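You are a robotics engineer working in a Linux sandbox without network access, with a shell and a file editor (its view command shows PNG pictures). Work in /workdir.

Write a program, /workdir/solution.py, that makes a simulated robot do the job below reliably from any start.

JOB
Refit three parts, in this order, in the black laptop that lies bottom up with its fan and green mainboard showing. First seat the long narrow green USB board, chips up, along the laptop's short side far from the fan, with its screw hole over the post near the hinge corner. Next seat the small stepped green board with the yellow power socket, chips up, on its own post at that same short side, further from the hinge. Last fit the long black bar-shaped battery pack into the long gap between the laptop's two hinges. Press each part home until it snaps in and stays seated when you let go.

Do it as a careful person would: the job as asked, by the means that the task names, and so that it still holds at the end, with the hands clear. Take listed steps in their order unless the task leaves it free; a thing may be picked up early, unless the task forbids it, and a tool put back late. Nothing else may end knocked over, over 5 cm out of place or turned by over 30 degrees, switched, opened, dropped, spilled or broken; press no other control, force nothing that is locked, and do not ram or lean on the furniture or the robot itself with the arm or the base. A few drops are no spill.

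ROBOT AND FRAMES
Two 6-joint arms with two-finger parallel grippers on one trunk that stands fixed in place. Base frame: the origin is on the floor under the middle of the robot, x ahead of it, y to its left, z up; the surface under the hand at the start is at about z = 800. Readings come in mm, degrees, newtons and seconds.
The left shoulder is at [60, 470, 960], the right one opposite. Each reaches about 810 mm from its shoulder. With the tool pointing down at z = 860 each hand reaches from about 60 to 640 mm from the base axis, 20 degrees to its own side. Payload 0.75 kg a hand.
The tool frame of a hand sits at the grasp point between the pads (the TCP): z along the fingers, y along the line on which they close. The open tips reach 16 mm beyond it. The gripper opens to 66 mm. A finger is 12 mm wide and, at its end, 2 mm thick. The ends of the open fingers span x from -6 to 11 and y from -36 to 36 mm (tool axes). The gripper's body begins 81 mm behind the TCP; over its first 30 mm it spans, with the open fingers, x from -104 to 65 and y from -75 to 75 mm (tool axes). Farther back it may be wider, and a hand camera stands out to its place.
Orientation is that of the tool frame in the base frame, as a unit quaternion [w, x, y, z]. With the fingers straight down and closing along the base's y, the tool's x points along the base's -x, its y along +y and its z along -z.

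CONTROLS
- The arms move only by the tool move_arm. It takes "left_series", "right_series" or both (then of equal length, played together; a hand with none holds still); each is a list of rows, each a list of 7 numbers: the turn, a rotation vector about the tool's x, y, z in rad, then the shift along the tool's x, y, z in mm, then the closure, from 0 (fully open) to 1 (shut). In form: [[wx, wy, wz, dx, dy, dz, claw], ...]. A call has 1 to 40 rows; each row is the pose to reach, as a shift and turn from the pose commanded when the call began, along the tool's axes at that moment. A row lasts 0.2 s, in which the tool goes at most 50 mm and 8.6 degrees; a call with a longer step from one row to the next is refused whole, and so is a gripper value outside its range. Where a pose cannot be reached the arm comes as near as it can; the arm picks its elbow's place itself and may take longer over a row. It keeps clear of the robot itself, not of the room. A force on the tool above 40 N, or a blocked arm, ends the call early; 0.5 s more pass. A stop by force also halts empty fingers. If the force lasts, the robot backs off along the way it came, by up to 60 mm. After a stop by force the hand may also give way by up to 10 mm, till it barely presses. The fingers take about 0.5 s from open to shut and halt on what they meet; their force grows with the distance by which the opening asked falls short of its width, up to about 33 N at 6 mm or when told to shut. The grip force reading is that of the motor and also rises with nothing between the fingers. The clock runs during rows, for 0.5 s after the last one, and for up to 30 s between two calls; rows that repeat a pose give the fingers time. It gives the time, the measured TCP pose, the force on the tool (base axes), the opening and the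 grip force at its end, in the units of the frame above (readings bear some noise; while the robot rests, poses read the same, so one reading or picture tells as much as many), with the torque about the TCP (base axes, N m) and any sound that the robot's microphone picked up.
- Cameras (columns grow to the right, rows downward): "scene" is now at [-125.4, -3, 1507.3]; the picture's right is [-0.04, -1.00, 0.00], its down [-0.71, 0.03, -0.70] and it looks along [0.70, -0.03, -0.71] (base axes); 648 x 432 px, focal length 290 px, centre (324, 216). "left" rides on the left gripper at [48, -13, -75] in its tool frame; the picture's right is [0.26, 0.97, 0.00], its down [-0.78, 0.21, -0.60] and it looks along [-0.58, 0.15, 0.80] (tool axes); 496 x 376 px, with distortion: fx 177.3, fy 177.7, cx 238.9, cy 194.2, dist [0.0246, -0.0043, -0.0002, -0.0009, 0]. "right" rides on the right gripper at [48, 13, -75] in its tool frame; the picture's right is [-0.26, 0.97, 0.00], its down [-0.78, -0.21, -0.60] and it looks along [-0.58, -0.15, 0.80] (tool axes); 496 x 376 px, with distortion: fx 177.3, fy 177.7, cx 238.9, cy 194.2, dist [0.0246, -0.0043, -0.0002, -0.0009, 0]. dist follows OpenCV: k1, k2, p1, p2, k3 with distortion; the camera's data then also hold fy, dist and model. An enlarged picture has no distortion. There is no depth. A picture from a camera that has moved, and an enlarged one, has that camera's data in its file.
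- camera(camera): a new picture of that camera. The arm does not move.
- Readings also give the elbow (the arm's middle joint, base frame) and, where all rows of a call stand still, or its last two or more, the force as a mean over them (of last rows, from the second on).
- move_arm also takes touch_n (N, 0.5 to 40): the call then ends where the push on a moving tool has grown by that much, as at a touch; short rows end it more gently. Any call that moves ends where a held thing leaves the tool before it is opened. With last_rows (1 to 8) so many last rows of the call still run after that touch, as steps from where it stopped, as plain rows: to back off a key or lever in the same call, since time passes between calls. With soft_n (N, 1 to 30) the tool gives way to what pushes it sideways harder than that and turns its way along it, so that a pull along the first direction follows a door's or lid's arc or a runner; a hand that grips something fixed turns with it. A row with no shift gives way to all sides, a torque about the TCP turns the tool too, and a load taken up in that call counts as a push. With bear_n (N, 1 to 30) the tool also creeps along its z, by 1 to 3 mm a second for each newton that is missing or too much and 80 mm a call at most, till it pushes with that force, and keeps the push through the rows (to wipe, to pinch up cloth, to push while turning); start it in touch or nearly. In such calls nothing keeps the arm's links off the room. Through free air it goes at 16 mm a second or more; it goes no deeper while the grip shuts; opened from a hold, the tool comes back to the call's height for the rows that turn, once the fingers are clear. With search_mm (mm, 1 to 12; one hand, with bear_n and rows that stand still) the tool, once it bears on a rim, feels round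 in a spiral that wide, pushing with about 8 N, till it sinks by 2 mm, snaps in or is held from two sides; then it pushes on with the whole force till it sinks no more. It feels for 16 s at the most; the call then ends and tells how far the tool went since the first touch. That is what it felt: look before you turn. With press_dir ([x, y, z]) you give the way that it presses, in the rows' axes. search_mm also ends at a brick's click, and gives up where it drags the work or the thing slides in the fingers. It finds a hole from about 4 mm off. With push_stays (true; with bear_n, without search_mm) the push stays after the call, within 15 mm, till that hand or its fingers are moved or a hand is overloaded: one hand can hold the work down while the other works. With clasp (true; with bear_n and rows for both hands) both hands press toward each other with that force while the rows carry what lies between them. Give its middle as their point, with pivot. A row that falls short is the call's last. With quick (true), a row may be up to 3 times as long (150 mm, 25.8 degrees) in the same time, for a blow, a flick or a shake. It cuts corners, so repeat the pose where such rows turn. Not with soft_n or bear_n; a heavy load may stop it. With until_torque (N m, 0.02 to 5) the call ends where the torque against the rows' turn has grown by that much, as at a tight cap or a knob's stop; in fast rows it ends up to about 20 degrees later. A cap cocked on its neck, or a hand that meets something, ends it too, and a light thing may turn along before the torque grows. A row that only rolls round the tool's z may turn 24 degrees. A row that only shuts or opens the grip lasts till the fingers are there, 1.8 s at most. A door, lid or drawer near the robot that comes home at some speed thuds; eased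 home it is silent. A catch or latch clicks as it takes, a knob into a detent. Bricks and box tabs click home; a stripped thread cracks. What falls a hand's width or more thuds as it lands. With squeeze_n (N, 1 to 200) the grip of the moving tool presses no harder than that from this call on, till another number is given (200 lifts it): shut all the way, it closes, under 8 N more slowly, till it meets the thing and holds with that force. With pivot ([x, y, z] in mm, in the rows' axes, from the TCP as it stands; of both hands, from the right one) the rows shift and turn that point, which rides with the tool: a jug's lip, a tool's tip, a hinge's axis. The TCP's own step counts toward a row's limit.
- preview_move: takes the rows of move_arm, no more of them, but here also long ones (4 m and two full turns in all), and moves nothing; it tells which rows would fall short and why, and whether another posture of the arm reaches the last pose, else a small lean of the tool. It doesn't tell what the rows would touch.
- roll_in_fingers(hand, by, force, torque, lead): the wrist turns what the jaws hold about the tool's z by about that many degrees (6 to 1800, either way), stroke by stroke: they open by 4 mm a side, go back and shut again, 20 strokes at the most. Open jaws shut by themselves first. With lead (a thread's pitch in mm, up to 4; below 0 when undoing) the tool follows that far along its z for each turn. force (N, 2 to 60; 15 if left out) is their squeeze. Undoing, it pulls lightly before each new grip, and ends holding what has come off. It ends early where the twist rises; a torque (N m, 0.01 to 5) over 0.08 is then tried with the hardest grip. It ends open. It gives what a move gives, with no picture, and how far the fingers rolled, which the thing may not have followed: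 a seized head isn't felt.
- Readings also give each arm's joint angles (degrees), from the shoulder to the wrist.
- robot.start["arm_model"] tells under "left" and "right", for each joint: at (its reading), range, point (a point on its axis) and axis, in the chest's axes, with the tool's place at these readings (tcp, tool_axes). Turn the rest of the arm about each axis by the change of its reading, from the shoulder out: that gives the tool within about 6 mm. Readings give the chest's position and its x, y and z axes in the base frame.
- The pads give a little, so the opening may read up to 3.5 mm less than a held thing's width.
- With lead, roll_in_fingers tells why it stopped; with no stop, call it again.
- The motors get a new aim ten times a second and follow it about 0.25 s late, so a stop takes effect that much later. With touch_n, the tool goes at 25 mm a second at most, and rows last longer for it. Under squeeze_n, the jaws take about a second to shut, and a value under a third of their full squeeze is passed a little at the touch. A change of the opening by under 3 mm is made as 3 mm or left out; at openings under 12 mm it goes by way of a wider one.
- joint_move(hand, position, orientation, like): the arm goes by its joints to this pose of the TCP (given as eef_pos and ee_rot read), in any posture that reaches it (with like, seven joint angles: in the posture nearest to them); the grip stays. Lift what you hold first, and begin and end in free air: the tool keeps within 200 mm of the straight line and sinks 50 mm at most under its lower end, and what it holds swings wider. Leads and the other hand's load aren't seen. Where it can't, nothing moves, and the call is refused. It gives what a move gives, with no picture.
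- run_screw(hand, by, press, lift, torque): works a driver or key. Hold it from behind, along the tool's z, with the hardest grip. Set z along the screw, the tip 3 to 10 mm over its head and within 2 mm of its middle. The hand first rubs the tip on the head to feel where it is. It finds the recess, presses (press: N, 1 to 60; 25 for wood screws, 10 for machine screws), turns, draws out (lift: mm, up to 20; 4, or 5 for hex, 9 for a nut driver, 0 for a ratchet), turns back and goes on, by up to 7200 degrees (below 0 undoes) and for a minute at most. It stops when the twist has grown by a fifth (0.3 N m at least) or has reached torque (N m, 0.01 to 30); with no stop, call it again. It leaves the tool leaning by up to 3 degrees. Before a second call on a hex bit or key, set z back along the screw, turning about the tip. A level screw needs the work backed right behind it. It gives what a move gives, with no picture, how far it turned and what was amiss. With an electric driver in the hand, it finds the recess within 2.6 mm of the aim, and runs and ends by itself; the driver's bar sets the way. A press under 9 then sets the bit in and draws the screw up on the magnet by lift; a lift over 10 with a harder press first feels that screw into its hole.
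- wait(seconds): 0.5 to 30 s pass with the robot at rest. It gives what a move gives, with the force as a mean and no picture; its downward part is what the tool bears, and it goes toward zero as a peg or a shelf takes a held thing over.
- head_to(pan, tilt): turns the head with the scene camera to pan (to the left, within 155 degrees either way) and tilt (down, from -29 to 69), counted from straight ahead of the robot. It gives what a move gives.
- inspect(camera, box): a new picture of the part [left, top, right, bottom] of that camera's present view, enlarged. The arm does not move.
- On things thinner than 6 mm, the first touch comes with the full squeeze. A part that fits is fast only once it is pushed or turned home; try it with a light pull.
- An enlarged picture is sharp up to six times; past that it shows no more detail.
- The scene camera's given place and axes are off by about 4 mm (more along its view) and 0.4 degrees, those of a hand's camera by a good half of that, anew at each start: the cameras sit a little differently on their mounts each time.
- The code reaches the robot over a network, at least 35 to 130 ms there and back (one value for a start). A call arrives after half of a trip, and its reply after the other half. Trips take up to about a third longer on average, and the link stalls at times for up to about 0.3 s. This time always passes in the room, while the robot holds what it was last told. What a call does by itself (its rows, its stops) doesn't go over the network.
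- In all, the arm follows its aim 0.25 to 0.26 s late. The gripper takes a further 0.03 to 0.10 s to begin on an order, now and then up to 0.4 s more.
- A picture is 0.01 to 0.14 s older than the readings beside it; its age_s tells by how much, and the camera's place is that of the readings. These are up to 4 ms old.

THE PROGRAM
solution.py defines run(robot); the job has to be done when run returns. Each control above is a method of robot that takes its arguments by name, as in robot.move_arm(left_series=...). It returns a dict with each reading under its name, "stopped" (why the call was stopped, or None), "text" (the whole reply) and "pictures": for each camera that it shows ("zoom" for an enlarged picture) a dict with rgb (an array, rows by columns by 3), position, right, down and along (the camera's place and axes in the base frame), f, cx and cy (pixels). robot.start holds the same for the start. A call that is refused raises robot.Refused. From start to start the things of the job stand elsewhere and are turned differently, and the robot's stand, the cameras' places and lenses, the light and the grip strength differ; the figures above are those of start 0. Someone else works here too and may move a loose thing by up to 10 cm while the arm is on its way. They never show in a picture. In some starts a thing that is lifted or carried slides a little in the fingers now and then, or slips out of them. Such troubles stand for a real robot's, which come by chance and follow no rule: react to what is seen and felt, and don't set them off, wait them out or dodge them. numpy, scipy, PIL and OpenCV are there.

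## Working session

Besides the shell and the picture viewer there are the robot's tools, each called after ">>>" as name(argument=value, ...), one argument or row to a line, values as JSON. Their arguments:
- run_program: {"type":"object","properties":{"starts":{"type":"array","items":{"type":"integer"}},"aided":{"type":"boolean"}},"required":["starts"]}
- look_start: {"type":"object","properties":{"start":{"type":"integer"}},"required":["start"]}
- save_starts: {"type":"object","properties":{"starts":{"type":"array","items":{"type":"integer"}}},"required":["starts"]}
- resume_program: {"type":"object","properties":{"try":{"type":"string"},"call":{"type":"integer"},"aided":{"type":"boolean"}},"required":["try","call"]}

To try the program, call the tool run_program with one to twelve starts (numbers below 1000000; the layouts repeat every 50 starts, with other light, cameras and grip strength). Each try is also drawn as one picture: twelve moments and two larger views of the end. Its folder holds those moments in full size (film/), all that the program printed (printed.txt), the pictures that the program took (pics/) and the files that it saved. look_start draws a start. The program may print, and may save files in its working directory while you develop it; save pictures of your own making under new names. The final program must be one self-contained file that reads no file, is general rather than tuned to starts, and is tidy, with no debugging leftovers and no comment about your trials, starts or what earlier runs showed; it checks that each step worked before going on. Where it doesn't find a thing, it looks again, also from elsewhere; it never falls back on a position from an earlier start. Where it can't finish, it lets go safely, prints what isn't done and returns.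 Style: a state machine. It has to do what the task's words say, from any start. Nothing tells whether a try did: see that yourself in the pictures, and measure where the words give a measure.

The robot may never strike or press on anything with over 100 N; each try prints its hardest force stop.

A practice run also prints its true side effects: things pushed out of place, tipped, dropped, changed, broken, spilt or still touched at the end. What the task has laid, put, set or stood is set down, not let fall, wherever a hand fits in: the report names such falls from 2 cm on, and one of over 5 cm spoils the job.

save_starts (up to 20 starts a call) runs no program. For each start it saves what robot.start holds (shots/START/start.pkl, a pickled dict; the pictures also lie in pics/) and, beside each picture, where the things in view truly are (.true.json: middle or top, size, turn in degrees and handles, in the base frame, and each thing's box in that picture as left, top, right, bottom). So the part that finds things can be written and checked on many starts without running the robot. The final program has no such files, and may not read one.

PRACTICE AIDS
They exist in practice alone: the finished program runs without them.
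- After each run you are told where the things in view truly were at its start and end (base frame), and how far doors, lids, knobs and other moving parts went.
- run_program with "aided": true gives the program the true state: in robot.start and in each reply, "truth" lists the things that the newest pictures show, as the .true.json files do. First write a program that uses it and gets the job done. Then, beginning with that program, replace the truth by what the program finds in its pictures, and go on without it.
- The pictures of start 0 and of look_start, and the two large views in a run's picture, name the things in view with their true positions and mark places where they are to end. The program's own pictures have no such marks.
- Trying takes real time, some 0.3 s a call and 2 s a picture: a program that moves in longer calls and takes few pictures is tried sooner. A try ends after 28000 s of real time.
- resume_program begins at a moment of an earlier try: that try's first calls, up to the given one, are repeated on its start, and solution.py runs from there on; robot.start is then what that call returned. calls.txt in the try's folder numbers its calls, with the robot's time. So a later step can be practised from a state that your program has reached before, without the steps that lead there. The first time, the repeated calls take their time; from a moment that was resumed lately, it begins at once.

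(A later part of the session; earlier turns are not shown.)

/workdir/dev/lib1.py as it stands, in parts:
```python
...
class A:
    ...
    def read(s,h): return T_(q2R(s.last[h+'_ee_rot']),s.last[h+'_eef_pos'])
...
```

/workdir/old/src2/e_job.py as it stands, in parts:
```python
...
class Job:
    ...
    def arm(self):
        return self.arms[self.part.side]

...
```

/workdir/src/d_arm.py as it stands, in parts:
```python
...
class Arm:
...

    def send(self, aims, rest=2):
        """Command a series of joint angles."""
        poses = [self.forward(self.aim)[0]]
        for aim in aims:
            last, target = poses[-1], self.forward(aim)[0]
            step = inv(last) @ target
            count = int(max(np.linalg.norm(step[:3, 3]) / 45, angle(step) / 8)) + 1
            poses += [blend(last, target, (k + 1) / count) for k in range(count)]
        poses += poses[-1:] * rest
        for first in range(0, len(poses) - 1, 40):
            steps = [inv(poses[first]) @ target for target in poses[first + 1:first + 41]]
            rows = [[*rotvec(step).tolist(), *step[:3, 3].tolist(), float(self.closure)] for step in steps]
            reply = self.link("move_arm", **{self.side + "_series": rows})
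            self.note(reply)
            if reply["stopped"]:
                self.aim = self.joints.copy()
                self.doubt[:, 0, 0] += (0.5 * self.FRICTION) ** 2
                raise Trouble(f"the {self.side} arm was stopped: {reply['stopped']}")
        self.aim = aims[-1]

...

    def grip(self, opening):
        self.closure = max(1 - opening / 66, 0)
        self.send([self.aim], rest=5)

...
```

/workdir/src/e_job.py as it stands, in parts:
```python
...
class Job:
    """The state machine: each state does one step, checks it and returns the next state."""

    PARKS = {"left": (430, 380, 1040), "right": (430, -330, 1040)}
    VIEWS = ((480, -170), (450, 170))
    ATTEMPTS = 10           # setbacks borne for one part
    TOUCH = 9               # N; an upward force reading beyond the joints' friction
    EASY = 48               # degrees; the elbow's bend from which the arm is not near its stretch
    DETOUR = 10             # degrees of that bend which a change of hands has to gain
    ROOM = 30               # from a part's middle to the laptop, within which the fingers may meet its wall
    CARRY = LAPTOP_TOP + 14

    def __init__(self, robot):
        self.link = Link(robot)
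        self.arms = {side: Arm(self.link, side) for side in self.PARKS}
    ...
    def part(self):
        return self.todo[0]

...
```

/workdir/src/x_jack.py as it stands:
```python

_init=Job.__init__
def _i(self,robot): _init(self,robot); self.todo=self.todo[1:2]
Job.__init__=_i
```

>>> run_program(
  starts=[201,209,221,227,25,27,211,229,212,20],
)

```text
start 201: the program ran to its end; ended at 86 s after 67 calls; force stops 0; side effects: none; picture: runs/063_start201/film.png
truly, at the start (base frame, mm): opened laptop middle [470.0, 110.0, 814.0], turned -87.0 degrees; cooling fan middle [431.0, 219.0, 814.0], turned to -0.0 degrees (shut 0.0, open 360.0); usb board middle [410.0, -99.0, 803.0], turned -90.0 degrees; laptop battery pack middle [283.0, 200.0, 809.0], turned -90.0 degrees; laptop lid middle [478.0, 110.0, 803.0], turned to -0.0 degrees (shut 0.0, open 135.0); clock battery middle [513.0, 277.0, 819.0], turned -87.0 degrees; black aerial lead middle [475.0, 11.0, 811.0]; grey aerial lead middle [481.0, 9.0, 811.0]; power jack board middle [529.0, -92.0, 803.0], turned -90.0 degrees; wireless card middle [612.0, -248.0, 801.0], turned -78.0 degrees
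truly, at the end (base frame, mm): opened laptop middle [470.0, 110.0, 814.0], turned -87.0 degrees; clock battery middle [513.0, 277.0, 819.0], turned -87.0 degrees; cooling fan middle [431.0, 219.0, 814.0], turned to 0.0 degrees (shut 0.0, open 360.0); wireless card middle [612.0, -248.0, 801.0], turned -78.0 degrees; laptop battery pack middle [283.0, 200.0, 809.0], turned -90.0 degrees; usb board middle [410.0, -99.0, 803.0], turned -90.0 degrees; laptop lid middle [478.0, 110.0, 803.0], turned to -0.0 degrees (shut 0.0, open 135.0); power jack board middle [502.0, -42.0, 814.0], turned -86.0 degrees; red tester screwdriver middle [751.0, -338.0, 811.0], turned -123.0 degrees; grey aerial plug middle [488.0, 61.0, 811.0], turned -56.0 degrees; grey aerial lead middle [481.0, 9.0, 811.0]; black aerial lead middle [475.0, 11.0, 811.0]; nylon spudger middle [557.0, 720.0, 802.0], turned -89.0 degrees; bottom cover middle [794.0, 531.0, 843.0], turned -165.0 degrees; old laptop middle [781.0, 579.0, 823.0], turned -85.0 degrees; dust brush middle [585.0, 725.0, 808.0], turned -86.0 degrees
truly, parts that move: cooling fan turns from 0 (shut) to 360 (open) degrees: -0 at the start, -0 to -0 on the way, 0 at the end; laptop lid turns from 0 (shut) to 135 (open) degrees: -0 at the start, -0 to -0 on the way, -0 at the end; right top drawer slides from 0 (shut) to 340 (open) mm: 0 at the start, 0 to 0 on the way, 0 at the end
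All three parts are seated.

start 209: the program ran to its end; ended at 152 s after 132 calls; force stops 0; side effects: none; picture: runs/063_start209/film.png
truly, at the start (base frame, mm): opened laptop middle [569.0, 102.0, 814.0], turned -100.0 degrees; laptop battery pack middle [383.0, 150.0, 809.0], turned -90.0 degrees; usb board middle [510.0, -149.0, 803.0], turned -90.0 degrees; cooling fan middle [556.0, 217.0, 814.0], turned to -0.0 degrees (shut 0.0, open 360.0); laptop lid middle [577.0, 100.0, 803.0], turned to -0.0 degrees (shut 0.0, open 135.0); power jack board middle [628.0, -142.0, 803.0], turned -90.0 degrees; clock battery middle [648.0, 255.0, 819.0], turned -100.0 degrees; wireless card middle [712.0, -298.0, 801.0], turned -78.0 degrees
truly, at the end (base frame, mm): opened laptop middle [566.0, 100.0, 814.0], turned -101.0 degrees; cooling fan middle [554.0, 216.0, 814.0], turned to -0.0 degrees (shut 0.0, open 360.0); usb board middle [510.0, -149.0, 803.0], turned -90.0 degrees; laptop battery pack middle [383.0, 150.0, 809.0], turned -90.0 degrees; clock battery middle [648.0, 252.0, 819.0], turned -101.0 degrees; power jack board middle [561.0, -55.0, 814.0], turned -102.0 degrees; wireless card middle [712.0, -298.0, 801.0], turned -78.0 degrees; laptop lid middle [575.0, 98.0, 803.0], turned to -0.0 degrees (shut 0.0, open 135.0); black aerial plug middle [566.0, 53.0, 811.0], turned -77.0 degrees; grey aerial lead middle [553.0, 0.0, 811.0]; grey aerial plug middle [573.0, 49.0, 811.0], turned -70.0 degrees; black aerial lead middle [548.0, 3.0, 811.0]
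truly, parts that move: cooling fan turns from 0 (shut) to 360 (open) degrees: -0 at the start, -0 to -0 on the way, -0 at the end; laptop lid turns from 0 (shut) to 135 (open) degrees: -0 at the start, -0 to -0 on the way, -0 at the end; right top drawer slides from 0 (shut) to 340 (open) mm: 0 at the start, 0 to 0 on the way, 0 at the end
the power socket board lies loose, 1 mm from its seat
All three parts are seated.

start 221: the program ran to its end; ended at 101 s after 79 calls; force stops 0; side effects: none; picture: runs/063_start221/film.png
truly, at the start (base frame, mm): opened laptop middle [523.0, 155.0, 814.0], turned -93.0 degrees; laptop battery pack middle [333.0, 200.0, 809.0], turned -90.0 degrees; cooling fan middle [496.0, 268.0, 814.0], turned to -0.0 degrees (shut 0.0, open 360.0); laptop lid middle [531.0, 155.0, 803.0], turned to -0.0 degrees (shut 0.0, open 135.0); usb board middle [460.0, -99.0, 803.0], turned -90.0 degrees; grey aerial lead middle [522.0, 54.0, 811.0]; clock battery middle [584.0, 316.0, 819.0], turned -93.0 degrees; power jack board middle [579.0, -92.0, 803.0], turned -90.0 degrees; wireless card middle [662.0, -248.0, 801.0], turned -78.0 degrees
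truly, at the end (base frame, mm): opened laptop middle [523.0, 155.0, 814.0], turned -93.0 degrees; cooling fan middle [496.0, 268.0, 814.0], turned to -0.0 degrees (shut 0.0, open 360.0); clock battery middle [584.0, 316.0, 819.0], turned -93.0 degrees; laptop battery pack middle [333.0, 200.0, 809.0], turned -90.0 degrees; usb board middle [460.0, -99.0, 803.0], turned -90.0 degrees; laptop lid middle [531.0, 155.0, 803.0], turned to -0.0 degrees (shut 0.0, open 135.0); wireless card middle [662.0, -248.0, 801.0], turned -78.0 degrees; black aerial plug middle [528.0, 108.0, 811.0], turned -69.0 degrees; grey aerial plug middle [536.0, 105.0, 811.0], turned -62.0 degrees; black aerial lead middle [517.0, 56.0, 811.0]; grey aerial lead middle [522.0, 54.0, 811.0]; power jack board middle [538.0, 0.0, 814.0], turned -94.0 degrees; red tester screwdriver middle [801.0, -338.0, 811.0], turned -123.0 degrees
truly, parts that move: cooling fan turns from 0 (shut) to 360 (open) degrees: -0 at the start, -0 to -0 on the way, -0 at the end; laptop lid turns from 0 (shut) to 135 (open) degrees: -0 at the start, -0 to -0 on the way, -0 at the end; right top drawer slides from 0 (shut) to 340 (open) mm: 0 at the start, 0 to 0 on the way, 0 at the end
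All three parts are seated.

start 227: the program ran to its end; ended at 92 s after 70 calls; force stops 0; side effects: none; picture: runs/063_start227/film.png
truly, at the start (base frame, mm): opened laptop middle [524.0, 82.0, 814.0], turned -96.0 degrees; laptop battery pack middle [333.0, 100.0, 809.0], turned -90.0 degrees; usb board middle [460.0, -199.0, 803.0], turned -90.0 degrees; cooling fan middle [503.0, 196.0, 814.0], turned to -0.0 degrees (shut 0.0, open 360.0); laptop lid middle [532.0, 81.0, 803.0], turned to -0.0 degrees (shut 0.0, open 135.0); grey aerial lead middle [518.0, -19.0, 811.0]; power jack board middle [578.0, -192.0, 803.0], turned -90.0 degrees; clock battery middle [594.0, 239.0, 819.0], turned -96.0 degrees
truly, at the end (base frame, mm): opened laptop middle [524.0, 82.0, 814.0], turned -96.0 degrees; usb board middle [460.0, -199.0, 803.0], turned -90.0 degrees; cooling fan middle [503.0, 196.0, 814.0], turned to -0.0 degrees (shut 0.0, open 360.0); clock battery middle [594.0, 239.0, 819.0], turned -96.0 degrees; wireless card middle [662.0, -348.0, 801.0], turned -78.0 degrees; power jack board middle [530.0, -74.0, 814.0], turned -96.0 degrees; laptop battery pack middle [333.0, 100.0, 809.0], turned -90.0 degrees; nylon spudger middle [607.0, 619.0, 802.0], turned -89.0 degrees; laptop lid middle [532.0, 81.0, 803.0], turned to -0.0 degrees (shut 0.0, open 135.0); grey aerial lead middle [518.0, -19.0, 811.0]; black aerial lead middle [513.0, -16.0, 811.0]
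truly, parts that move: cooling fan turns from 0 (shut) to 360 (open) degrees: -0 at the start, -0 to -0 on the way, -0 at the end; laptop lid turns from 0 (shut) to 135 (open) degrees: -0 at the start, -0 to -0 on the way, -0 at the end; right top drawer slides from 0 (shut) to 340 (open) mm: 0 at the start, 0 to 0 on the way, 0 at the end
All three parts are seated.

start 25: the program ran to its end; ended at 89 s after 74 calls; force stops 0; side effects: none; picture: runs/063_start25/film.png
truly, at the start (base frame, mm): opened laptop middle [512.0, 144.0, 814.0], turned -84.0 degrees; laptop battery pack middle [333.0, 150.0, 809.0], turned -90.0 degrees; usb board middle [460.0, -149.0, 803.0], turned -90.0 degrees; cooling fan middle [468.0, 252.0, 814.0], turned to -0.0 degrees (shut 0.0, open 360.0); laptop lid middle [520.0, 145.0, 803.0], turned to -0.0 degrees (shut 0.0, open 135.0); black aerial lead middle [522.0, 46.0, 811.0]; grey aerial lead middle [527.0, 44.0, 811.0]; power jack board middle [579.0, -142.0, 803.0], turned -90.0 degrees; clock battery middle [547.0, 312.0, 819.0], turned -84.0 degrees; wireless card middle [662.0, -298.0, 801.0], turned -78.0 degrees
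truly, at the end (base frame, mm): opened laptop middle [512.0, 144.0, 814.0], turned -84.0 degrees; clock battery middle [547.0, 312.0, 819.0], turned -84.0 degrees; cooling fan middle [468.0, 252.0, 814.0], turned to 0.0 degrees (shut 0.0, open 360.0); usb board middle [460.0, -149.0, 803.0], turned -90.0 degrees; wireless card middle [662.0, -298.0, 801.0], turned -78.0 degrees; laptop battery pack middle [333.0, 150.0, 809.0], turned -90.0 degrees; laptop lid middle [520.0, 145.0, 803.0], turned to -0.0 degrees (shut 0.0, open 135.0); black aerial plug middle [524.0, 99.0, 811.0], turned -60.0 degrees; grey aerial plug middle [532.0, 96.0, 811.0], turned -53.0 degrees; nylon spudger middle [607.0, 670.0, 802.0], turned -89.0 degrees; power jack board middle [551.0, -7.0, 814.0], turned -85.0 degrees; black aerial lead middle [522.0, 46.0, 811.0]; grey aerial lead middle [527.0, 44.0, 811.0]; dust brush middle [635.0, 675.0, 808.0], turned -86.0 degrees; red tester screwdriver middle [801.0, -388.0, 811.0], turned -123.0 degrees
truly, parts that move: cooling fan turns from 0 (shut) to 360 (open) degrees: -0 at the start, -0 to -0 on the way, 0 at the end; laptop lid turns from 0 (shut) to 135 (open) degrees: -0 at the start, -0 to -0 on the way, -0 at the end; right top drawer slides from 0 (shut) to 340 (open) mm: 0 at the start, 0 to 0 on the way, 0 at the end
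All three parts are seated.

start 27: the program ran to its end; ended at 82 s after 69 calls; force stops 0; side effects: none; picture: runs/063_start27/film.png
truly, at the start (base frame, mm): opened laptop middle [524.0, 82.0, 814.0], turned -96.0 degrees; usb board middle [460.0, -199.0, 803.0], turned -90.0 degrees; nylon spudger middle [607.0, 619.0, 802.0], turned -89.0 degrees; dust brush middle [635.0, 625.0, 808.0], turned -86.0 degrees; power jack board middle [578.0, -192.0, 803.0], turned -90.0 degrees; left top drawer middle [470.0, 601.0, 635.0], slid to 0.0 (shut 0.0, open 360.0); microfibre cloth middle [649.0, 822.0, 803.0], its own corners [[571.0, 898.0, 803.0], [574.0, 750.0, 803.0], [722.0, 750.0, 803.0], [719.0, 897.0, 803.0]], 100% lying open; laptop battery pack middle [333.0, 100.0, 809.0], turned -90.0 degrees; wireless card middle [662.0, -348.0, 801.0], turned -78.0 degrees; laptop lid middle [532.0, 81.0, 803.0], turned to -0.0 degrees (shut 0.0, open 135.0)
truly, at the end (base frame, mm): opened laptop middle [524.0, 82.0, 814.0], turned -96.0 degrees; usb board middle [460.0, -199.0, 803.0], turned -90.0 degrees; cooling fan middle [503.0, 196.0, 814.0], turned to -0.0 degrees (shut 0.0, open 360.0); wireless card middle [662.0, -348.0, 801.0], turned -78.0 degrees; power jack board middle [530.0, -74.0, 814.0], turned -96.0 degrees; laptop battery pack middle [333.0, 100.0, 809.0], turned -90.0 degrees; nylon spudger middle [607.0, 619.0, 802.0], turned -89.0 degrees; laptop lid middle [532.0, 81.0, 803.0], turned to -0.0 degrees (shut 0.0, open 135.0); grey aerial lead middle [518.0, -19.0, 811.0]; black aerial lead middle [513.0, -16.0, 811.0]; dust brush middle [635.0, 625.0, 808.0], turned -86.0 degrees; grey aerial plug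 middle [534.0, 31.0, 811.0], turned -65.0 degrees
truly, parts that move: left top drawer slides from 0 (shut) to 360 (open) mm: 0 at the start, 0 to 0 on the way, 0 at the end; laptop lid turns from 0 (shut) to 135 (open) degrees: -0 at the start, -0 to -0 on the way, -0 at the end; cooling fan turns from 0 (shut) to 360 (open) degrees: -0 at the start, -0 to -0 on the way, -0 at the end; right top drawer slides from 0 (shut) to 340 (open) mm: 0 at the start, 0 to 0 on the way, 0 at the end
All three parts are seated.

start 211: the program ran to its end; ended at 108 s after 91 calls; force stops 0; side effects: none; picture: runs/063_start211/film.png
truly, at the start (base frame, mm): opened laptop middle [606.0, 41.0, 814.0], turned -70.0 degrees; laptop battery pack middle [383.0, 100.0, 809.0], turned -90.0 degrees; usb board middle [510.0, -199.0, 803.0], turned -90.0 degrees; cooling fan middle [537.0, 135.0, 814.0], turned to -0.0 degrees (shut 0.0, open 360.0); power jack board middle [628.0, -192.0, 803.0], turned -90.0 degrees; clock battery middle [599.0, 213.0, 819.0], turned -70.0 degrees; laptop lid middle [614.0, 44.0, 803.0], turned to -0.0 degrees (shut 0.0, open 135.0); wireless card middle [712.0, -348.0, 801.0], turned -78.0 degrees
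truly, at the end (base frame, mm): opened laptop middle [606.0, 41.0, 814.0], turned -70.0 degrees; usb board middle [510.0, -199.0, 803.0], turned -90.0 degrees; clock battery middle [599.0, 213.0, 819.0], turned -70.0 degrees; cooling fan middle [537.0, 135.0, 814.0], turned to -0.0 degrees (shut 0.0, open 360.0); laptop battery pack middle [383.0, 100.0, 809.0], turned -90.0 degrees; wireless card middle [712.0, -348.0, 801.0], turned -78.0 degrees; nylon spudger middle [657.0, 619.0, 802.0], turned -89.0 degrees; power jack board middle [680.0, -96.0, 814.0], turned -70.0 degrees; dust brush middle [685.0, 625.0, 808.0], turned -86.0 degrees; black aerial lead middle [639.0, -52.0, 811.0]; grey aerial lead middle [646.0, -53.0, 811.0]; laptop lid middle [614.0, 44.0, 803.0], turned to -0.0 degrees (shut 0.0, open 135.0)
truly, parts that move: cooling fan turns from 0 (shut) to 360 (open) degrees: -0 at the start, -0 to -0 on the way, -0 at the end; laptop lid turns from 0 (shut) to 135 (open) degrees: -0 at the start, -0 to -0 on the way, -0 at the end; right top drawer slides from 0 (shut) to 340 (open) mm: 0 at the start, 0 to 0 on the way, 0 at the end
All three parts are seated.

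start 229: the program ran to its end; ended at 95 s after 76 calls; force stops 0; side effects: none; picture: runs/063_start229/film.png
truly, at the start (base frame, mm): opened laptop middle [571.0, 34.0, 814.0], turned -76.0 degrees; laptop battery pack middle [383.0, 100.0, 809.0], turned -90.0 degrees; cooling fan middle [512.0, 134.0, 814.0], turned to -0.0 degrees (shut 0.0, open 360.0); usb board middle [510.0, -199.0, 803.0], turned -90.0 degrees; clock battery middle [581.0, 206.0, 819.0], turned -76.0 degrees; laptop lid middle [579.0, 36.0, 803.0], turned to -0.0 degrees (shut 0.0, open 135.0); power jack board middle [628.0, -192.0, 803.0], turned -90.0 degrees; wireless card middle [712.0, -348.0, 801.0], turned -78.0 degrees
truly, at the end (base frame, mm): opened laptop middle [571.0, 34.0, 814.0], turned -76.0 degrees; usb board middle [510.0, -199.0, 803.0], turned -90.0 degrees; clock battery middle [581.0, 206.0, 819.0], turned -76.0 degrees; cooling fan middle [512.0, 134.0, 814.0], turned to 0.0 degrees (shut 0.0, open 360.0); laptop battery pack middle [383.0, 100.0, 809.0], turned -90.0 degrees; power jack board middle [632.0, -109.0, 814.0], turned -79.0 degrees; wireless card middle [712.0, -348.0, 801.0], turned -78.0 degrees; black aerial lead middle [595.0, -62.0, 811.0]; grey aerial lead middle [601.0, -63.0, 811.0]; nylon spudger middle [657.0, 619.0, 802.0], turned -89.0 degrees; dust brush middle [685.0, 625.0, 808.0], turned -86.0 degrees; grey aerial plug middle [598.0, -10.0, 811.0], turned -44.0 degrees; laptop lid middle [579.0, 36.0, 803.0], turned to -0.0 degrees (shut 0.0, open 135.0)
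truly, parts that move: cooling fan turns from 0 (shut) to 360 (open) degrees: -0 at the start, -0 to -0 on the way, 0 at the end; laptop lid turns from 0 (shut) to 135 (open) degrees: -0 at the start, -0 to -0 on the way, -0 at the end; right top drawer slides from 0 (shut) to 340 (open) mm: 0 at the start, 0 to 0 on the way, 0 at the end
All three parts are seated.

start 212: the program ran to its end; ended at 89 s after 66 calls; force stops 0; side effects: none; picture: runs/063_start212/film.png
truly, at the start (base frame, mm): opened laptop middle [578.0, 112.0, 814.0], turned -82.0 degrees; usb board middle [510.0, -149.0, 803.0], turned -90.0 degrees; nylon spudger middle [657.0, 670.0, 802.0], turned -89.0 degrees; dust brush middle [685.0, 675.0, 808.0], turned -86.0 degrees; laptop battery pack middle [383.0, 150.0, 809.0], turned -90.0 degrees; left top drawer middle [519.0, 652.0, 635.0], slid to 0.0 (shut 0.0, open 360.0)
truly, at the end (base frame, mm): opened laptop middle [578.0, 112.0, 814.0], turned -82.0 degrees; cooling fan middle [530.0, 218.0, 814.0], turned to -0.0 degrees (shut 0.0, open 360.0); usb board middle [510.0, -149.0, 803.0], turned -90.0 degrees; laptop battery pack middle [383.0, 150.0, 809.0], turned -90.0 degrees; laptop lid middle [586.0, 113.0, 803.0], turned to -0.0 degrees (shut 0.0, open 135.0); wireless card middle [712.0, -298.0, 801.0], turned -78.0 degrees; black aerial plug middle [592.0, 67.0, 811.0], turned -58.0 degrees; power jack board middle [622.0, -37.0, 814.0], turned -80.0 degrees; grey aerial plug middle [600.0, 65.0, 811.0], turned -51.0 degrees; nylon spudger middle [657.0, 670.0, 802.0], turned -89.0 degrees; black aerial lead middle [591.0, 14.0, 811.0]; grey aerial lead middle [597.0, 12.0, 811.0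]
truly, parts that move: left top drawer slides from 0 (shut) to 360 (open) mm: 0 at the start, 0 to 0 on the way, 0 at the end; cooling fan turns from 0 (shut) to 360 (open) degrees: -0 at the start, -0 to -0 on the way, -0 at the end; laptop lid turns from 0 (shut) to 135 (open) degrees: -0 at the start, -0 to -0 on the way, -0 at the end; right top drawer slides from 0 (shut) to 340 (open) mm: 0 at the start, 0 to 0 on the way, 0 at the end
All three parts are seated.

start 20: the program ran to its end; ended at 90 s after 76 calls; force stops 0; side effects: none; picture: runs/063_start20/film.png
truly, at the start (base frame, mm): opened laptop middle [516.0, 145.0, 814.0], turned -100.0 degrees; laptop battery pack middle [333.0, 200.0, 809.0], turned -90.0 degrees; usb board middle [460.0, -99.0, 803.0], turned -90.0 degrees; cooling fan middle [502.0, 260.0, 814.0], turned to -0.0 degrees (shut 0.0, open 360.0); laptop lid middle [524.0, 143.0, 803.0], turned to -0.0 degrees (shut 0.0, open 135.0); power jack board middle [578.0, -92.0, 803.0], turned -90.0 degrees; clock battery middle [595.0, 298.0, 819.0], turned -100.0 degrees; wireless card middle [662.0, -248.0, 801.0], turned -78.0 degrees
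truly, at the end (base frame, mm): opened laptop middle [516.0, 145.0, 814.0], turned -100.0 degrees; cooling fan middle [502.0, 260.0, 814.0], turned to 0.1 degrees (shut 0.0, open 360.0); clock battery middle [595.0, 297.0, 819.0], turned -100.0 degrees; laptop battery pack middle [333.0, 200.0, 809.0], turned -90.0 degrees; usb board middle [460.0, -99.0, 803.0], turned -90.0 degrees; laptop lid middle [524.0, 143.0, 803.0], turned to -0.0 degrees (shut 0.0, open 135.0); wireless card middle [662.0, -248.0, 801.0], turned -78.0 degrees; black aerial plug middle [516.0, 98.0, 811.0], turned -76.0 degrees; grey aerial plug middle [523.0, 93.0, 811.0], turned -69.0 degrees; power jack board middle [512.0, -11.0, 814.0], turned -101.0 degrees; black aerial lead middle [499.0, 47.0, 811.0]; grey aerial lead middle [504.0, 44.0, 811.0]; red tester screwdriver middle [800.0, -338.0, 811.0], turned -123.0 degrees
truly, parts that move: cooling fan turns from 0 (shut) to 360 (open) degrees: -0 at the start, -0 to 0.1 on the way, 0.1 at the end; laptop lid turns from 0 (shut) to 135 (open) degrees: -0 at the start, -0 to -0 on the way, -0 at the end; right top drawer slides from 0 (shut) to 340 (open) mm: 0 at the start, 0 to 0 on the way, 0 at the end
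All three parts are seated.
```

```bash
cd /workdir && ./pp 063 jack 201 209 221 227 25 27 211 229 212 20 | cut -c1-360; ./lg 063 209 | awk '/== land/{p=1} p' | grep -v search | cut -c1-125 | head -70
```

```text
# 201: tip -1 lean 33 bend 71| [0.1 0 1.1] [-0.5 -2.3 0.4] toe [-21.2 -13.2 19.9]| p4| p1| [-0 0 -0.1] [-0.8 -0.5 0.5] toe [-21.3 -14 30.2]|
# 209: tip 20 lean 34 bend 62| [-0.1 0.1 1.2] [-2.9 -4 -0.1] toe [-25.6 -14.6 17]| p4| p7| p1| [-0 0.1 -0.4] [-0.5 -0.4 -1.7] toe [-19.8 -10 36.1]|
# 221: tip 30 lean 33 bend 59| [0.2 0.3 1.1] [-0.6 -2.2 -0.3] toe [-19.3 -13.5 24.1]| p4| p7| p1| [-0.1 -0 -0.1] [-0.8 -0.2 -0.5] toe [-20.3 -12.1 32.3]|
# 227: tip 0 lean 31 bend 67| [0.4 0.1 1] [-0.2 -2.7 -0] toe [-20.1 -12.4 22.2]| p4| p7| p1| [-0 0 -0.1] [-0.7 -0.4 0] toe [-19.2 -10.6 32.5]|
# 25: tip 20 lean 33 bend 60| [0.3 0.3 1] [-1.4 -3.9 -0.5] toe [-22.6 -10.6 18.2]| p4| p1| [0 0 -0.1] [-0.7 -0.6 -0.3] toe [-19.2 -10.7 31.4]|
# 27: tip -2 lean 31 bend 67| [0 0.1 0.9] [-0.4 -2.2 0.7] toe [-22.6 -12.2 19]| p4| p1| [-0 0.1 0.1] [-0.5 -0.4 0] toe [-21.4 -12.9 30.2]|
# 211: tip 20 lean 46 bend 46| [0.1 0.1 0.7] [-1 -4.7 -0.1] toe [-21.8 -9.7 22]| p4| p1| [0.2 0.1 -0.7] [-0 -0.6 0] toe [-24.2 -9.6 30.1]|
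# 229: tip 3 lean 33 bend 58| [0.2 -0.3 1.1] [-0.4 -2.5 -3.6] toe [-21 -12.1 21.4]| p4| p7| p1| [-0.1 0.1 -0.3] [-0.6 -0.5 -3.5] toe [-22.2 -9.9 30.4]|
# 212: tip 17 lean 45 bend 58| [-0 0.3 1.4] [-0.1 -2.5 2] toe [-22.6 -12.1 21.5]| p4| p7| p1| [0.1 -0 -0] [-0.5 -0.2 1.9] toe [-21.2 -10.5 32.1]|
# 20: tip 20 lean 33 bend 62| [0.4 0.3 1.1] [-0.5 -2.2 -0.1] toe [-19.9 -13.9 21.1]| p4| p1| [-0 -0 0.1] [-0.6 -0 -0.8] toe [-19.8 -11.8 34.7]|
== land 44.0 jack
cant [0 0] bend 56 now [48 55 48 -30 60 -110]
16 s 0.74*10 0.87*4 [-0.3 10.5 26.6] [-3 -1.5 1.9] toe [-31.4 -13.8 2.9] F [-16.34 -18.76 1.17] 19.4
17 s 0.77*10 0.88 [-2.9 0.3 17.3] [0.5 -0.4 0.6] toe [-31.3 -13.7 2.7] F [3.29 3.51 -0.98] 19.4
18 s 0.70*10 0.90 [-0.3 -0.3 9.9] [0.4 -0.4 -0.1] toe [-31.5 -13.8 3.1] F [-5.75 -7.54 -2.62] 19.4
19 s 0.71*10 0.91 [-0.7 0.1 7.5] [0.6 -0.4 0.1] toe [-31.5 -13.8 3.2] F [-0.83 -1.17 4.04] 19.4
20 s 0.72*10 0.92 [0.2 -0.1 5] [3.4 -1.1 0.7] toe [-31.5 -14 3.7] F [2.39 2.54 5.17] 19.4
21 s 0.70*10 0.94 [-0.6 -0.5 1] [0.1 -0.2 -0.4] toe [-31.5 -14 3.9] F [-13.77 -17 2.53] 19.4
== release 58.1 jack
== inspect 62.6 jack
23 s 0.80 0.93 [0.3 0.1 1.2] [-0.2 -1.2 4] toe [-33.2 -14.3 30.3] F [1.2 0.37 -7.43] 40.3
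>>> the jack lies loose, 1 mm from its seat
grasp_pose [-0 -35 -0] bend 53
== grasp 64.6 jack
24 g 0.81 [-0.4 0.6 28.8] [0.3 -3 6.1] F [16.63 18.01 -4.63] 30.2
25 g 0.80 [-2.2 1.8 17.4] [0.8 -0.8 -0.2] F [1.38 1.43 -6.93] 30.2
26 g 0.78 [-0.9 -0 9.4] [0.4 -0.8 0.3] F [3.17 3.67 -7.49] 30.2
27 g 0.76*10 [-1.8 1.4 6.5] [0.4 -0.7 0.3] F [-12.93 -16.3 2.4] 30.2
28 g 0.79 [1.3 2.5 12.6] [0.9 -0.4 0.5] F [-3.55 -2.96 0] 30.2
29 g 0.78*10 [-0.3 -0.2 7.8] [-0.1 0 0.2] F [6.79 8.73 -1.16] 30.2
30 g 0.77*10 [0.3 0.3 5.6] [0.2 0 0.5] F [-5.07 -5.15 4.14] 30.2
31 g 0.76*10 [0.3 0.3 4.1] [0.4 -0.1 0.2] F [-0.64 0.67 4.7] 30.2
32 g 0.75*10 [-0.4 -0.3 1.7] [0.8 -0.1 0.2] F [2.36 3.68 4.91] 30.2
33 g 0.76*10 [-1.1 -0.8 -1.8] [0.4 -0.3 -0] F [-11.54 -12.07 4.42] 30.2
34 g 0.75*10 [1.5 -0.7 0.1] [0.5 0.5 0.3] F [4.06 3.94 -0.82] 30.2
35 g 0.72*10 [1.3 -0.1 0.2] [0.4 0.4 -0.6] F [2.06 1.82 -0.07] 19.6
== carry 90.1 jack
cant [0 0] bend 48 now [49 56 52 -38 58 -106]
== land 93.5 jack
cant [0 0] bend 51 now [48 54 48 -31 63 -110]
36 s 0.75*10 0.88 [4.7 5.4 33.1] [1 -0.7 1] toe [-30.9 -13.8 3.1] F [0.37 0.73 -8.17] 19.4
37 s 0.73*10 0.95 [-1.6 0.2 15.8] [1.1 -0.4 -0] toe [-30.8 -13.9 3.3] F [12.79 14.19 -1.11] 19.4
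38 s 0.74*10 0.93 [-0.4 0.2 10] [3.9 1 0.1] toe [-30.7 -14 3] F [-10.53 -12.63 -1.48] 19.4
39 s 0.74*10 0.94 [-0.3 0.6 7] [0.1 -0.4 -0.4] toe [-30.7 -14 3.6] F [-16.65 -21 2.11] 19.4
40 s 0.74*10 0.94 [-0.3 0.1 2.1] [-0.5 -0.8 0] toe [-30.8 -13.9 4] F [-11.63 -14.5 3.07] 19.4
== release 107.4 jack
== inspect 111.8 jack
42 s 0.80 0.94 [-0.1 0.1 0.6] [-0.1 -1.3 -0.2] toe [-29.4 -12.1 39.8] F [0.27 -0.39 -6.76] 40.5
== press 113.6 jack
tip 20 lean 34 bend 62
44 s 0.82*4 0.89 [-0.1 0.1 1.2] [-2.9 -4 -0.1] toe [-25.6 -14.6 17] F [4.16 4.93 3.46] 40.5
 push 4 F [-4.27 -5.66 8.78] [560.4 -67.4 811.7]
 !! 134.9 move_arm ['heard: snap'] snap None
 push 7 F [7.05 7.4 13.59] [560 -68.1 811.1]
 push 1 F [-2.73 -2.6 7.79] [560 -68 811.2]
== inspect 138.4 jack
46 s 0.78 0.92 [-0 0.1 -0.4] [-0.5 -0.4 -1.7] toe [-19.8 -10 36.1] F [2.75 2.91 -7.32] 40.1
== next_part 140.4 jack
== finish 142.3 
>>> All three parts are seated.
end 152.4
```

```bash
cd /workdir && cp -r src old/src8; for s in 217 229; do echo "## $s"; ./lg 062 $s | awk '/== grasp.*bat/{p=1} p' | grep -v "search" | awk '/== carry/{c++} {a[NR]=$0; if(/== carry/&&c==1)k=NR} END{for(i=k-3;i<k+22;i++)print a[i]}' | cut -c1-135; done; echo; for s in 201 205 207 209 211 212 215 221 226 227; do ./lg 062 $s | awk '/== grasp.*bat/{p=1} p' | grep -v search | grep -B1 -A5 -m1 "== carry" | grep -E " [gs] " | head -2 | sed 's/F \[[^]]*\]//' | tr '\n' '|'; echo; done
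```

```text
## 217
57 g 0.83 [-0.2 -0.1 3.2] [-0.8 -0.6 -0.3] F [-5.87 5.97 2.85] 36.0
58 g 0.83 [-1.2 0.1 -0.6] [-1.3 -0.8 -0.1] F [-6.01 5.74 4.65] 36.0
59 g 0.83 [-0.5 0 -0.7] [-1.3 -0.8 -0.2] F [-5.05 6.13 4.91] 18.9
== carry 199.7 bat
cant [0 0] bend 100 now [48 15 126 41 27 102]
 !! 204.4 move_arm ['stopped in row 8 (left hand): the held thing left the tool; the commanded pose is now the measured one'] None stop
>>> carry: the left arm was stopped: stopped in row 8 (left hand): the held thing left the tool; the commanded pose is now the measured
== recover 204.4 bat
== survey 217.1 bat
spot laptop 61 [492.41 116.07 800 0 0 -8.39] 0.84
spot bat 64 [375.58 139.23 812 0 0 -11.52] 0.71*13
== plan 218.3 bat
plan left lean 25 False [104, 102]
== approach 218.3 bat
== inspect 232.7 bat
67 s 0.87 0.94*4 [-7.8 7.8 0.7] [1.7 -0.2 0.4] toe [-0.9 4 65.5] F [0.14 -0.38 3.64] 46.2
>>> the bat lies loose, 11 mm from its seat
grasp_pose [-20 -20 -88] bend 99
== grasp 234.9 bat
68 g 0.87 [-1.2 10.4 56.2] [-3.5 2.9 1] F [2.08 -1.22 4.62] 36.3
69 g 0.89 [2.2 1.1 15.5] [1.2 0.2 0.1] F [3.09 -1.01 -1.44] 36.3
70 g 0.87 [0.5 0.1 8.9] [0.3 -0 0.2] F [3.69 -2.26 -1.94] 36.3
71 g 0.87 [1.3 -0.5 7.1] [0.9 0 0.3] F [3.86 -2.03 5.84] 36.3
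72 g 0.86 [-0.5 -1.1 4.4] [0.4 0.1 0.3] F [-0.88 -0.69 3.55] 36.3
73 g 0.84 [-0.9 -0.3 1.4] [0 0.1 -0.1] F [1.34 -2.1 5.15] 36.3
## 229
55 g 0.84 [-0.4 -0.2 3.2] [-0.4 -0.1 -0.3] F [-5.12 3.73 4.3] 36.0
56 g 0.84 [-0.8 0.4 -0.3] [-0.7 -0.4 -0.1] F [-8.16 6.35 4.16] 36.0
57 g 0.84 [-0.4 0.4 -0.4] [-0.7 -0.5 -0.1] F [-6.11 5.76 4.68] 19.2
== carry 168.4 bat
cant [0 0] bend 64 now [41 29 101 34 39 107]
 !! 170.5 move_arm ['stopped in row 6 (left hand): the held thing left the tool; the commanded pose is now the measured one'] None stop
>>> carry: the left arm was stopped: stopped in row 6 (left hand): the held thing left the tool; the commanded pose is now the measured
== recover 170.5 bat
== survey 179.7 bat
spot laptop 59 [569.34 39.03 800 0 0 14.34] 0.88
spot bat 61 [372.54 104.53 800 0 0 -0.17] 0.85
== plan 181.0 bat
plan left lean 25 False [92, 65]
== approach 181.0 bat
grasp_pose [-20 -20 -88] bend 95
== grasp 193.3 bat
63 g 0.89 [-5.3 8.6 49] [1.2 -2 0.8] F [2.77 -2.13 3.35] 35.6
64 g 0.88 [0.2 -2 17.3] [0.1 -0.2 0.3] F [-0.03 -0.7 -0.41] 35.6
65 g 0.85 [0.4 -1.1 7.8] [0.1 0.2 -0.1] F [-0.63 -0.2 -0.37] 35.6
66 g 0.87 [0.2 -0.9 5.4] [-0.2 0.3 0] F [-1.81 0.52 4.35] 35.6
67 g 0.84 [-0.5 -0.7 2.4] [-0.5 0.2 -0.3] F [-1.67 1.39 4.85] 35.6
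68 g 0.84 [-0.6 0.2 -0.5] [-0.7 -0.1 -0.2] F [-6.27 4.39 4.21] 35.6
69 g 0.84 [-0.4 0.5 -1] [-0.8 -0.3 -0.2] F [-11.46 8.51 2.83] 18.9
== carry 207.2 bat
cant [0 0] bend 64 now [41 29 101 35 39 107]

62 g 0.81 [-0.5 0.8 -0.7] [-1 -0.5 -0.2]  19.0|63 s 0.87 0.90*4 [-5 -0.8 20.2] [0.8 2.6 -1.5] toe [-0.4 -4.2 7.2]  18.7|
62 g 0.82 [-0.3 0.6 1.4] [-0.1 -0.4 -0.3]  18.7|63 s 0.86 0.88*4 [7.3 5.6 20.5] [-0.8 3 2.8] toe [-0.2 -4.4 9.1]  18.7|
60 g 0.82 [-0.4 0 1] [-0.8 -0.3 -0.2]  19.0|61 s 0.86 0.92*4 [-3.5 -0.6 19.6] [0.4 3.1 -0.5] toe [-0.3 -4.9 8.9]  18.7|
60 g 0.84 [-0.3 0.3 -0] [-0.7 -0.5 -0.1]  18.8|61 s 0.88 0.94*4 [-4.6 -1.5 22.6] [0.8 2.6 -0.1] toe [-0.3 -4.6 7.7]  18.8|
75 g 0.83 [-0.2 -0.6 1] [-0.2 0 0]  18.7|76 s 0.85*4 0.91*4 [11.1 -8 16.5] [-0.4 4.5 0.4] toe [-0.1 -5.4 12.3]  18.7|
61 g 0.81 [-0.2 -0.1 0] [0.3 0.2 0.1]  18.9|62 s 0.83 0.89*4 [-1.7 -3.5 20.3] [0.9 2.8 -2.8] toe [-0.1 -5.1 7.9]  18.9|
58 g 0.81 [-0.4 0.8 -0.7] [-0.6 -0.4 -0.2]  18.8|59 s 0.87 0.93*4 [4.2 5.2 22.8] [0 2.4 -0.1] toe [-0.4 -4.2 7.2]  18.8|
59 g 0.82 [-0.4 0.4 -0.5] [-0.8 -0.2 -0.2]  18.9|60 s 0.83 0.91*4 [1.5 -6.9 22.3] [0.1 3.1 1.4] toe [-0.3 -4.5 7.2]  18.9|
75 g 0.84 [-0.4 0 0.7] [-1 -0.5 -0]  18.8|76 s 0.88 0.93*4 [-1.6 1.9 21.9] [0.3 2.6 3.7] toe [-0.3 -5 8.7]  18.8|
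59 g 0.82 [-0.3 0.2 -0.5] [-0.5 -0.5 0]  18.8|60 s 0.87 0.93*4 [-12 -3.9 22.2] [-0.2 2.4 -0.5] toe [-0.2 -4.8 7.2]  18.8|
```

```bash
cd /workdir && grep -l squeeze runs/*/solution.py | tr '\n' ' '; grep -n squeeze src/*.py old/*/*.py | head; cat runs/061_start111/calls.txt | sed -n 28,48p | tr '\n' ';'; cat src/x_drop.py
```

```text
runs/013_start5/solution.py runs/015_start5/solution.py runs/016_start5/solution.py src/exp1.py:36:        R.grip(0,6,squeeze_n=200); see('shut'); held=inv(R.pose)@W
src/exp1.py:65:        R.settle(W@pose((0,0,5))@g); both('re',free=True); R.nudge(W@pose((0,0,.5))@g); R.grip(0,6,squeeze_n=8); both('shut',free=True)
src/exp3.py:35:    R.grip(0,6,squeeze_n=200); see('shut'); held=inv(R.pose)@W
old/src1/exp1.py:36:        R.grip(0,6,squeeze_n=200); see('shut'); held=inv(R.pose)@W
old/src1/exp1.py:65:        R.settle(W@pose((0,0,5))@g); both('re',free=True); R.nudge(W@pose((0,0,.5))@g); R.grip(0,6,squeeze_n=8); both('shut',free=True)
old/src1/exp3.py:35:    R.grip(0,6,squeeze_n=200); see('shut'); held=inv(R.pose)@W
old/src2/exp1.py:36:        R.grip(0,6,squeeze_n=200); see('shut'); held=inv(R.pose)@W
old/src2/exp1.py:65:        R.settle(W@pose((0,0,5))@g); both('re',free=True); R.nudge(W@pose((0,0,.5))@g); R.grip(0,6,squeeze_n=8); both('shut',free=True)
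old/src2/exp3.py:35:    R.grip(0,6,squeeze_n=200); see('shut'); held=inv(R.pose)@W
old/src3/exp1.py:36:        R.grip(0,6,squeeze_n=200); see('shut'); held=inv(R.pose)@W
28 36.8 s inspect;29 38.0 s move_arm;30 39.2 s move_arm;31 39.3 s inspect;32 40.5 s move_arm;33 40.6 s inspect;34 41.8 s move_arm;35 41.8 s inspect;36 43.8 s move_arm;37 43.9 s inspect;38 46.1 s move_arm;39 48.3 s move_arm;40 50.1 s move_arm;41 52.2 s move_arm;42 54.0 s move_arm;43 55.5 s move_arm;44 63.3 s move_arm;45 64.5 s head_to;46 64.6 s camera;47 64.7 s inspect;48 66.5 s inspect;PARTS[:]=PARTS[1:]
_land=Job.land; _n={}; _rng=[]
def land(self):
    if not _rng: _rng.append(np.random.default_rng(int(self.surveyed[LAPTOP][0,3]*100)))
    n=_n[self.part.name]=_n.get(self.part.name,-1)+1
    if n>=2: return _land(self)
    self.cant=None; goal,_,_=self.sight_seat(); r=_rng[0]
    o=np.r_[r.normal(0,(6,2)[n],2),r.uniform(8,22),r.normal(0,(2,.7)[n])]
    if self.part is PARTS[0]: o[1]=abs(o[1])-2
    dbg('DROP',o.round())
    c=pose(self.part.model.centre)
    self.arm.settle(self.seat@c@flat(*o)@inv(c)@inv(self.held))
    self.arm.grip(self.part.opening); self.arm.grip(0)
    raise Trouble('dropped')
Job.land=land
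Job.ATTEMPTS=6
```

```bash
cd /workdir && python3 - <<'E'
p='src/d_arm.py'; s=open(p).read()
s=s.replace('''    def send(self, aims, rest=2):''','''    def send(self, aims, rest=2, **options):''')
s=s.replace('''reply = self.link("move_arm", **{self.side + "_series": rows})''','''reply = self.link("move_arm", **{self.side + "_series": rows}, **options)''')
s=s.replace('''    def grip(self, opening):
        self.closure = max(1 - opening / 66, 0)
        self.send([self.aim], rest=5)''','''    def grip(self, opening, **options):
        self.closure = max(1 - opening / 66, 0)
        self.send([self.aim], rest=5, **options)''')
open(p,'w').write(s)
p='src/e_job.py'; s=open(p).read()
s=s.replace('''        arm.grip(0)
        if abs(arm.opening - part.width) > 2.6:''','''        arm.grip(0, squeeze_n=200 if part.firm else self.PINCH)
        if abs(arm.opening - part.width) > 2.6:''')
s=s.replace('''    TOUCH = 9  ''','''    PINCH = 6               # N; the grip on a board
    TOUCH = 9  ''')
open(p,'w').write(s)
E
./mk src/x_debug.py src/x_jack.py
```

```text
(no output)
```

>>> run_program(
  starts=[111,209,229,212],
)

```text
start 111: the program ran to its end; ended at 143 s after 105 calls; force stops 0; side effects: none; picture: runs/064_start111/film.png
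truly, at the start (base frame, mm): opened laptop middle [606.0, 41.0, 814.0], turned -70.0 degrees; laptop battery pack middle [383.0, 100.0, 809.0], turned -90.0 degrees; usb board middle [510.0, -199.0, 803.0], turned -90.0 degrees; cooling fan middle [537.0, 135.0, 814.0], turned to -0.0 degrees (shut 0.0, open 360.0); power jack board middle [629.0, -192.0, 803.0], turned -90.0 degrees; black aerial lead middle [639.0, -52.0, 811.0]; grey aerial lead middle [646.0, -52.0, 811.0]; laptop lid middle [614.0, 44.0, 803.0], turned to -0.0 degrees (shut 0.0, open 135.0); clock battery middle [599.0, 213.0, 819.0], turned -70.0 degrees
truly, at the end (base frame, mm): opened laptop middle [606.0, 41.0, 814.0], turned -70.0 degrees; usb board middle [510.0, -199.0, 803.0], turned -90.0 degrees; clock battery middle [599.0, 213.0, 819.0], turned -70.0 degrees; cooling fan middle [537.0, 135.0, 814.0], turned to -0.0 degrees (shut 0.0, open 360.0); laptop battery pack middle [383.0, 100.0, 809.0], turned -90.0 degrees; wireless card middle [712.0, -348.0, 801.0], turned -78.0 degrees; nylon spudger middle [657.0, 620.0, 802.0], turned -89.0 degrees; power jack board middle [680.0, -96.0, 814.0], turned -70.0 degrees; dust brush middle [685.0, 625.0, 808.0], turned -86.0 degrees; black aerial lead middle [639.0, -52.0, 811.0]; grey aerial lead middle [646.0, -52.0, 811.0]; laptop lid middle [614.0, 44.0, 803.0], turned to -0.0 degrees (shut 0.0, open 135.0)
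truly, parts that move: cooling fan turns from 0 (shut) to 360 (open) degrees: -0 at the start, -0 to -0 on the way, -0 at the end; laptop lid turns from 0 (shut) to 135 (open) degrees: -0 at the start, -0 to -0 on the way, -0 at the end; right top drawer slides from 0 (shut) to 340 (open) mm: 0 at the start, 0 to 0 on the way, 0 at the end
carry: the right arm was stopped: stopped in row 7 (right hand): the held thing left the tool; the commanded pose is now the measured one
All three parts are seated.

start 209: the program ran to its end; ended at 97 s after 74 calls; force stops 0; side effects: none; picture: runs/064_start209/film.png
truly, at the start (base frame, mm): opened laptop middle [569.0, 102.0, 814.0], turned -100.0 degrees; laptop battery pack middle [383.0, 150.0, 809.0], turned -90.0 degrees; usb board middle [510.0, -149.0, 803.0], turned -90.0 degrees; cooling fan middle [556.0, 217.0, 814.0], turned to -0.0 degrees (shut 0.0, open 360.0); laptop lid middle [577.0, 100.0, 803.0], turned to -0.0 degrees (shut 0.0, open 135.0); power jack board middle [628.0, -142.0, 803.0], turned -90.0 degrees; clock battery middle [648.0, 255.0, 819.0], turned -100.0 degrees; wireless card middle [712.0, -298.0, 801.0], turned -78.0 degrees
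truly, at the end (base frame, mm): opened laptop middle [569.0, 102.0, 814.0], turned -100.0 degrees; cooling fan middle [556.0, 217.0, 814.0], turned to -0.0 degrees (shut 0.0, open 360.0); usb board middle [510.0, -149.0, 803.0], turned -90.0 degrees; laptop battery pack middle [383.0, 150.0, 809.0], turned -90.0 degrees; clock battery middle [648.0, 255.0, 819.0], turned -100.0 degrees; power jack board middle [566.0, -54.0, 814.0], turned -100.0 degrees; wireless card middle [712.0, -298.0, 801.0], turned -78.0 degrees; laptop lid middle [577.0, 100.0, 803.0], turned to -0.0 degrees (shut 0.0, open 135.0); black aerial plug middle [569.0, 55.0, 811.0], turned -76.0 degrees; grey aerial plug middle [576.0, 50.0, 811.0], turned -69.0 degrees; grey aerial lead middle [557.0, 1.0, 811.0]; black aerial lead middle [552.0, 4.0, 811.0]
truly, parts that move: cooling fan turns from 0 (shut) to 360 (open) degrees: -0 at the start, -0 to -0 on the way, -0 at the end; laptop lid turns from 0 (shut) to 135 (open) degrees: -0 at the start, -0 to -0 on the way, -0 at the end; right top drawer slides from 0 (shut) to 340 (open) mm: 0 at the start, 0 to 0 on the way, 0 at the end
All three parts are seated.

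start 229: the program ran to its end; ended at 97 s after 79 calls; force stops 0; side effects: none; picture: runs/064_start229/film.png
truly, at the start (base frame, mm): opened laptop middle [571.0, 34.0, 814.0], turned -76.0 degrees; laptop battery pack middle [383.0, 100.0, 809.0], turned -90.0 degrees; cooling fan middle [512.0, 134.0, 814.0], turned to -0.0 degrees (shut 0.0, open 360.0); usb board middle [510.0, -199.0, 803.0], turned -90.0 degrees; clock battery middle [581.0, 206.0, 819.0], turned -76.0 degrees; laptop lid middle [579.0, 36.0, 803.0], turned to -0.0 degrees (shut 0.0, open 135.0); power jack board middle [628.0, -192.0, 803.0], turned -90.0 degrees; wireless card middle [712.0, -348.0, 801.0], turned -78.0 degrees
truly, at the end (base frame, mm): opened laptop middle [571.0, 34.0, 814.0], turned -76.0 degrees; usb board middle [510.0, -199.0, 803.0], turned -90.0 degrees; clock battery middle [581.0, 206.0, 819.0], turned -76.0 degrees; cooling fan middle [512.0, 134.0, 814.0], turned to -0.0 degrees (shut 0.0, open 360.0); laptop battery pack middle [383.0, 100.0, 809.0], turned -90.0 degrees; power jack board middle [632.0, -109.0, 814.0], turned -76.0 degrees; wireless card middle [712.0, -348.0, 801.0], turned -78.0 degrees; black aerial lead middle [595.0, -62.0, 811.0]; grey aerial lead middle [601.0, -63.0, 811.0]; nylon spudger middle [657.0, 619.0, 802.0], turned -89.0 degrees; dust brush middle [685.0, 625.0, 808.0], turned -86.0 degrees; grey aerial plug middle [598.0, -10.0, 811.0], turned -44.0 degrees; laptop lid middle [579.0, 36.0, 803.0], turned to -0.0 degrees (shut 0.0, open 135.0)
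truly, parts that move: cooling fan turns from 0 (shut) to 360 (open) degrees: -0 at the start, -0 to -0 on the way, -0 at the end; laptop lid turns from 0 (shut) to 135 (open) degrees: -0 at the start, -0 to -0 on the way, -0 at the end; right top drawer slides from 0 (shut) to 340 (open) mm: 0 at the start, 0 to 0 on the way, 0 at the end
All three parts are seated.

start 212: the program ran to its end; ended at 92 s after 68 calls; force stops 0; side effects: none; picture: runs/064_start212/film.png
truly, at the start (base frame, mm): opened laptop middle [578.0, 112.0, 814.0], turned -82.0 degrees; usb board middle [510.0, -149.0, 803.0], turned -90.0 degrees; nylon spudger middle [657.0, 670.0, 802.0], turned -89.0 degrees; dust brush middle [685.0, 675.0, 808.0], turned -86.0 degrees; laptop battery pack middle [383.0, 150.0, 809.0], turned -90.0 degrees; left top drawer middle [519.0, 652.0, 635.0], slid to 0.0 (shut 0.0, open 360.0)
truly, at the end (base frame, mm): opened laptop middle [578.0, 112.0, 814.0], turned -82.0 degrees; cooling fan middle [530.0, 218.0, 814.0], turned to -0.0 degrees (shut 0.0, open 360.0); usb board middle [510.0, -149.0, 803.0], turned -90.0 degrees; laptop battery pack middle [383.0, 150.0, 809.0], turned -90.0 degrees; laptop lid middle [586.0, 113.0, 803.0], turned to -0.0 degrees (shut 0.0, open 135.0); wireless card middle [712.0, -298.0, 801.0], turned -78.0 degrees; black aerial plug middle [592.0, 67.0, 811.0], turned -58.0 degrees; power jack board middle [622.0, -37.0, 814.0], turned -82.0 degrees; grey aerial plug middle [600.0, 65.0, 811.0], turned -51.0 degrees; nylon spudger middle [657.0, 670.0, 802.0], turned -89.0 degrees; black aerial lead middle [591.0, 14.0, 811.0]; grey aerial lead middle [597.0, 12.0, 811.0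]
truly, parts that move: left top drawer slides from 0 (shut) to 360 (open) mm: 0 at the start, 0 to 0 on the way, 0 at the end; cooling fan turns from 0 (shut) to 360 (open) degrees: -0 at the start, -0 to -0 on the way, -0 at the end; laptop lid turns from 0 (shut) to 135 (open) degrees: -0 at the start, -0 to -0 on the way, -0 at the end; right top drawer slides from 0 (shut) to 340 (open) mm: 0 at the start, 0 to 0 on the way, 0 at the end
All three parts are seated.
```

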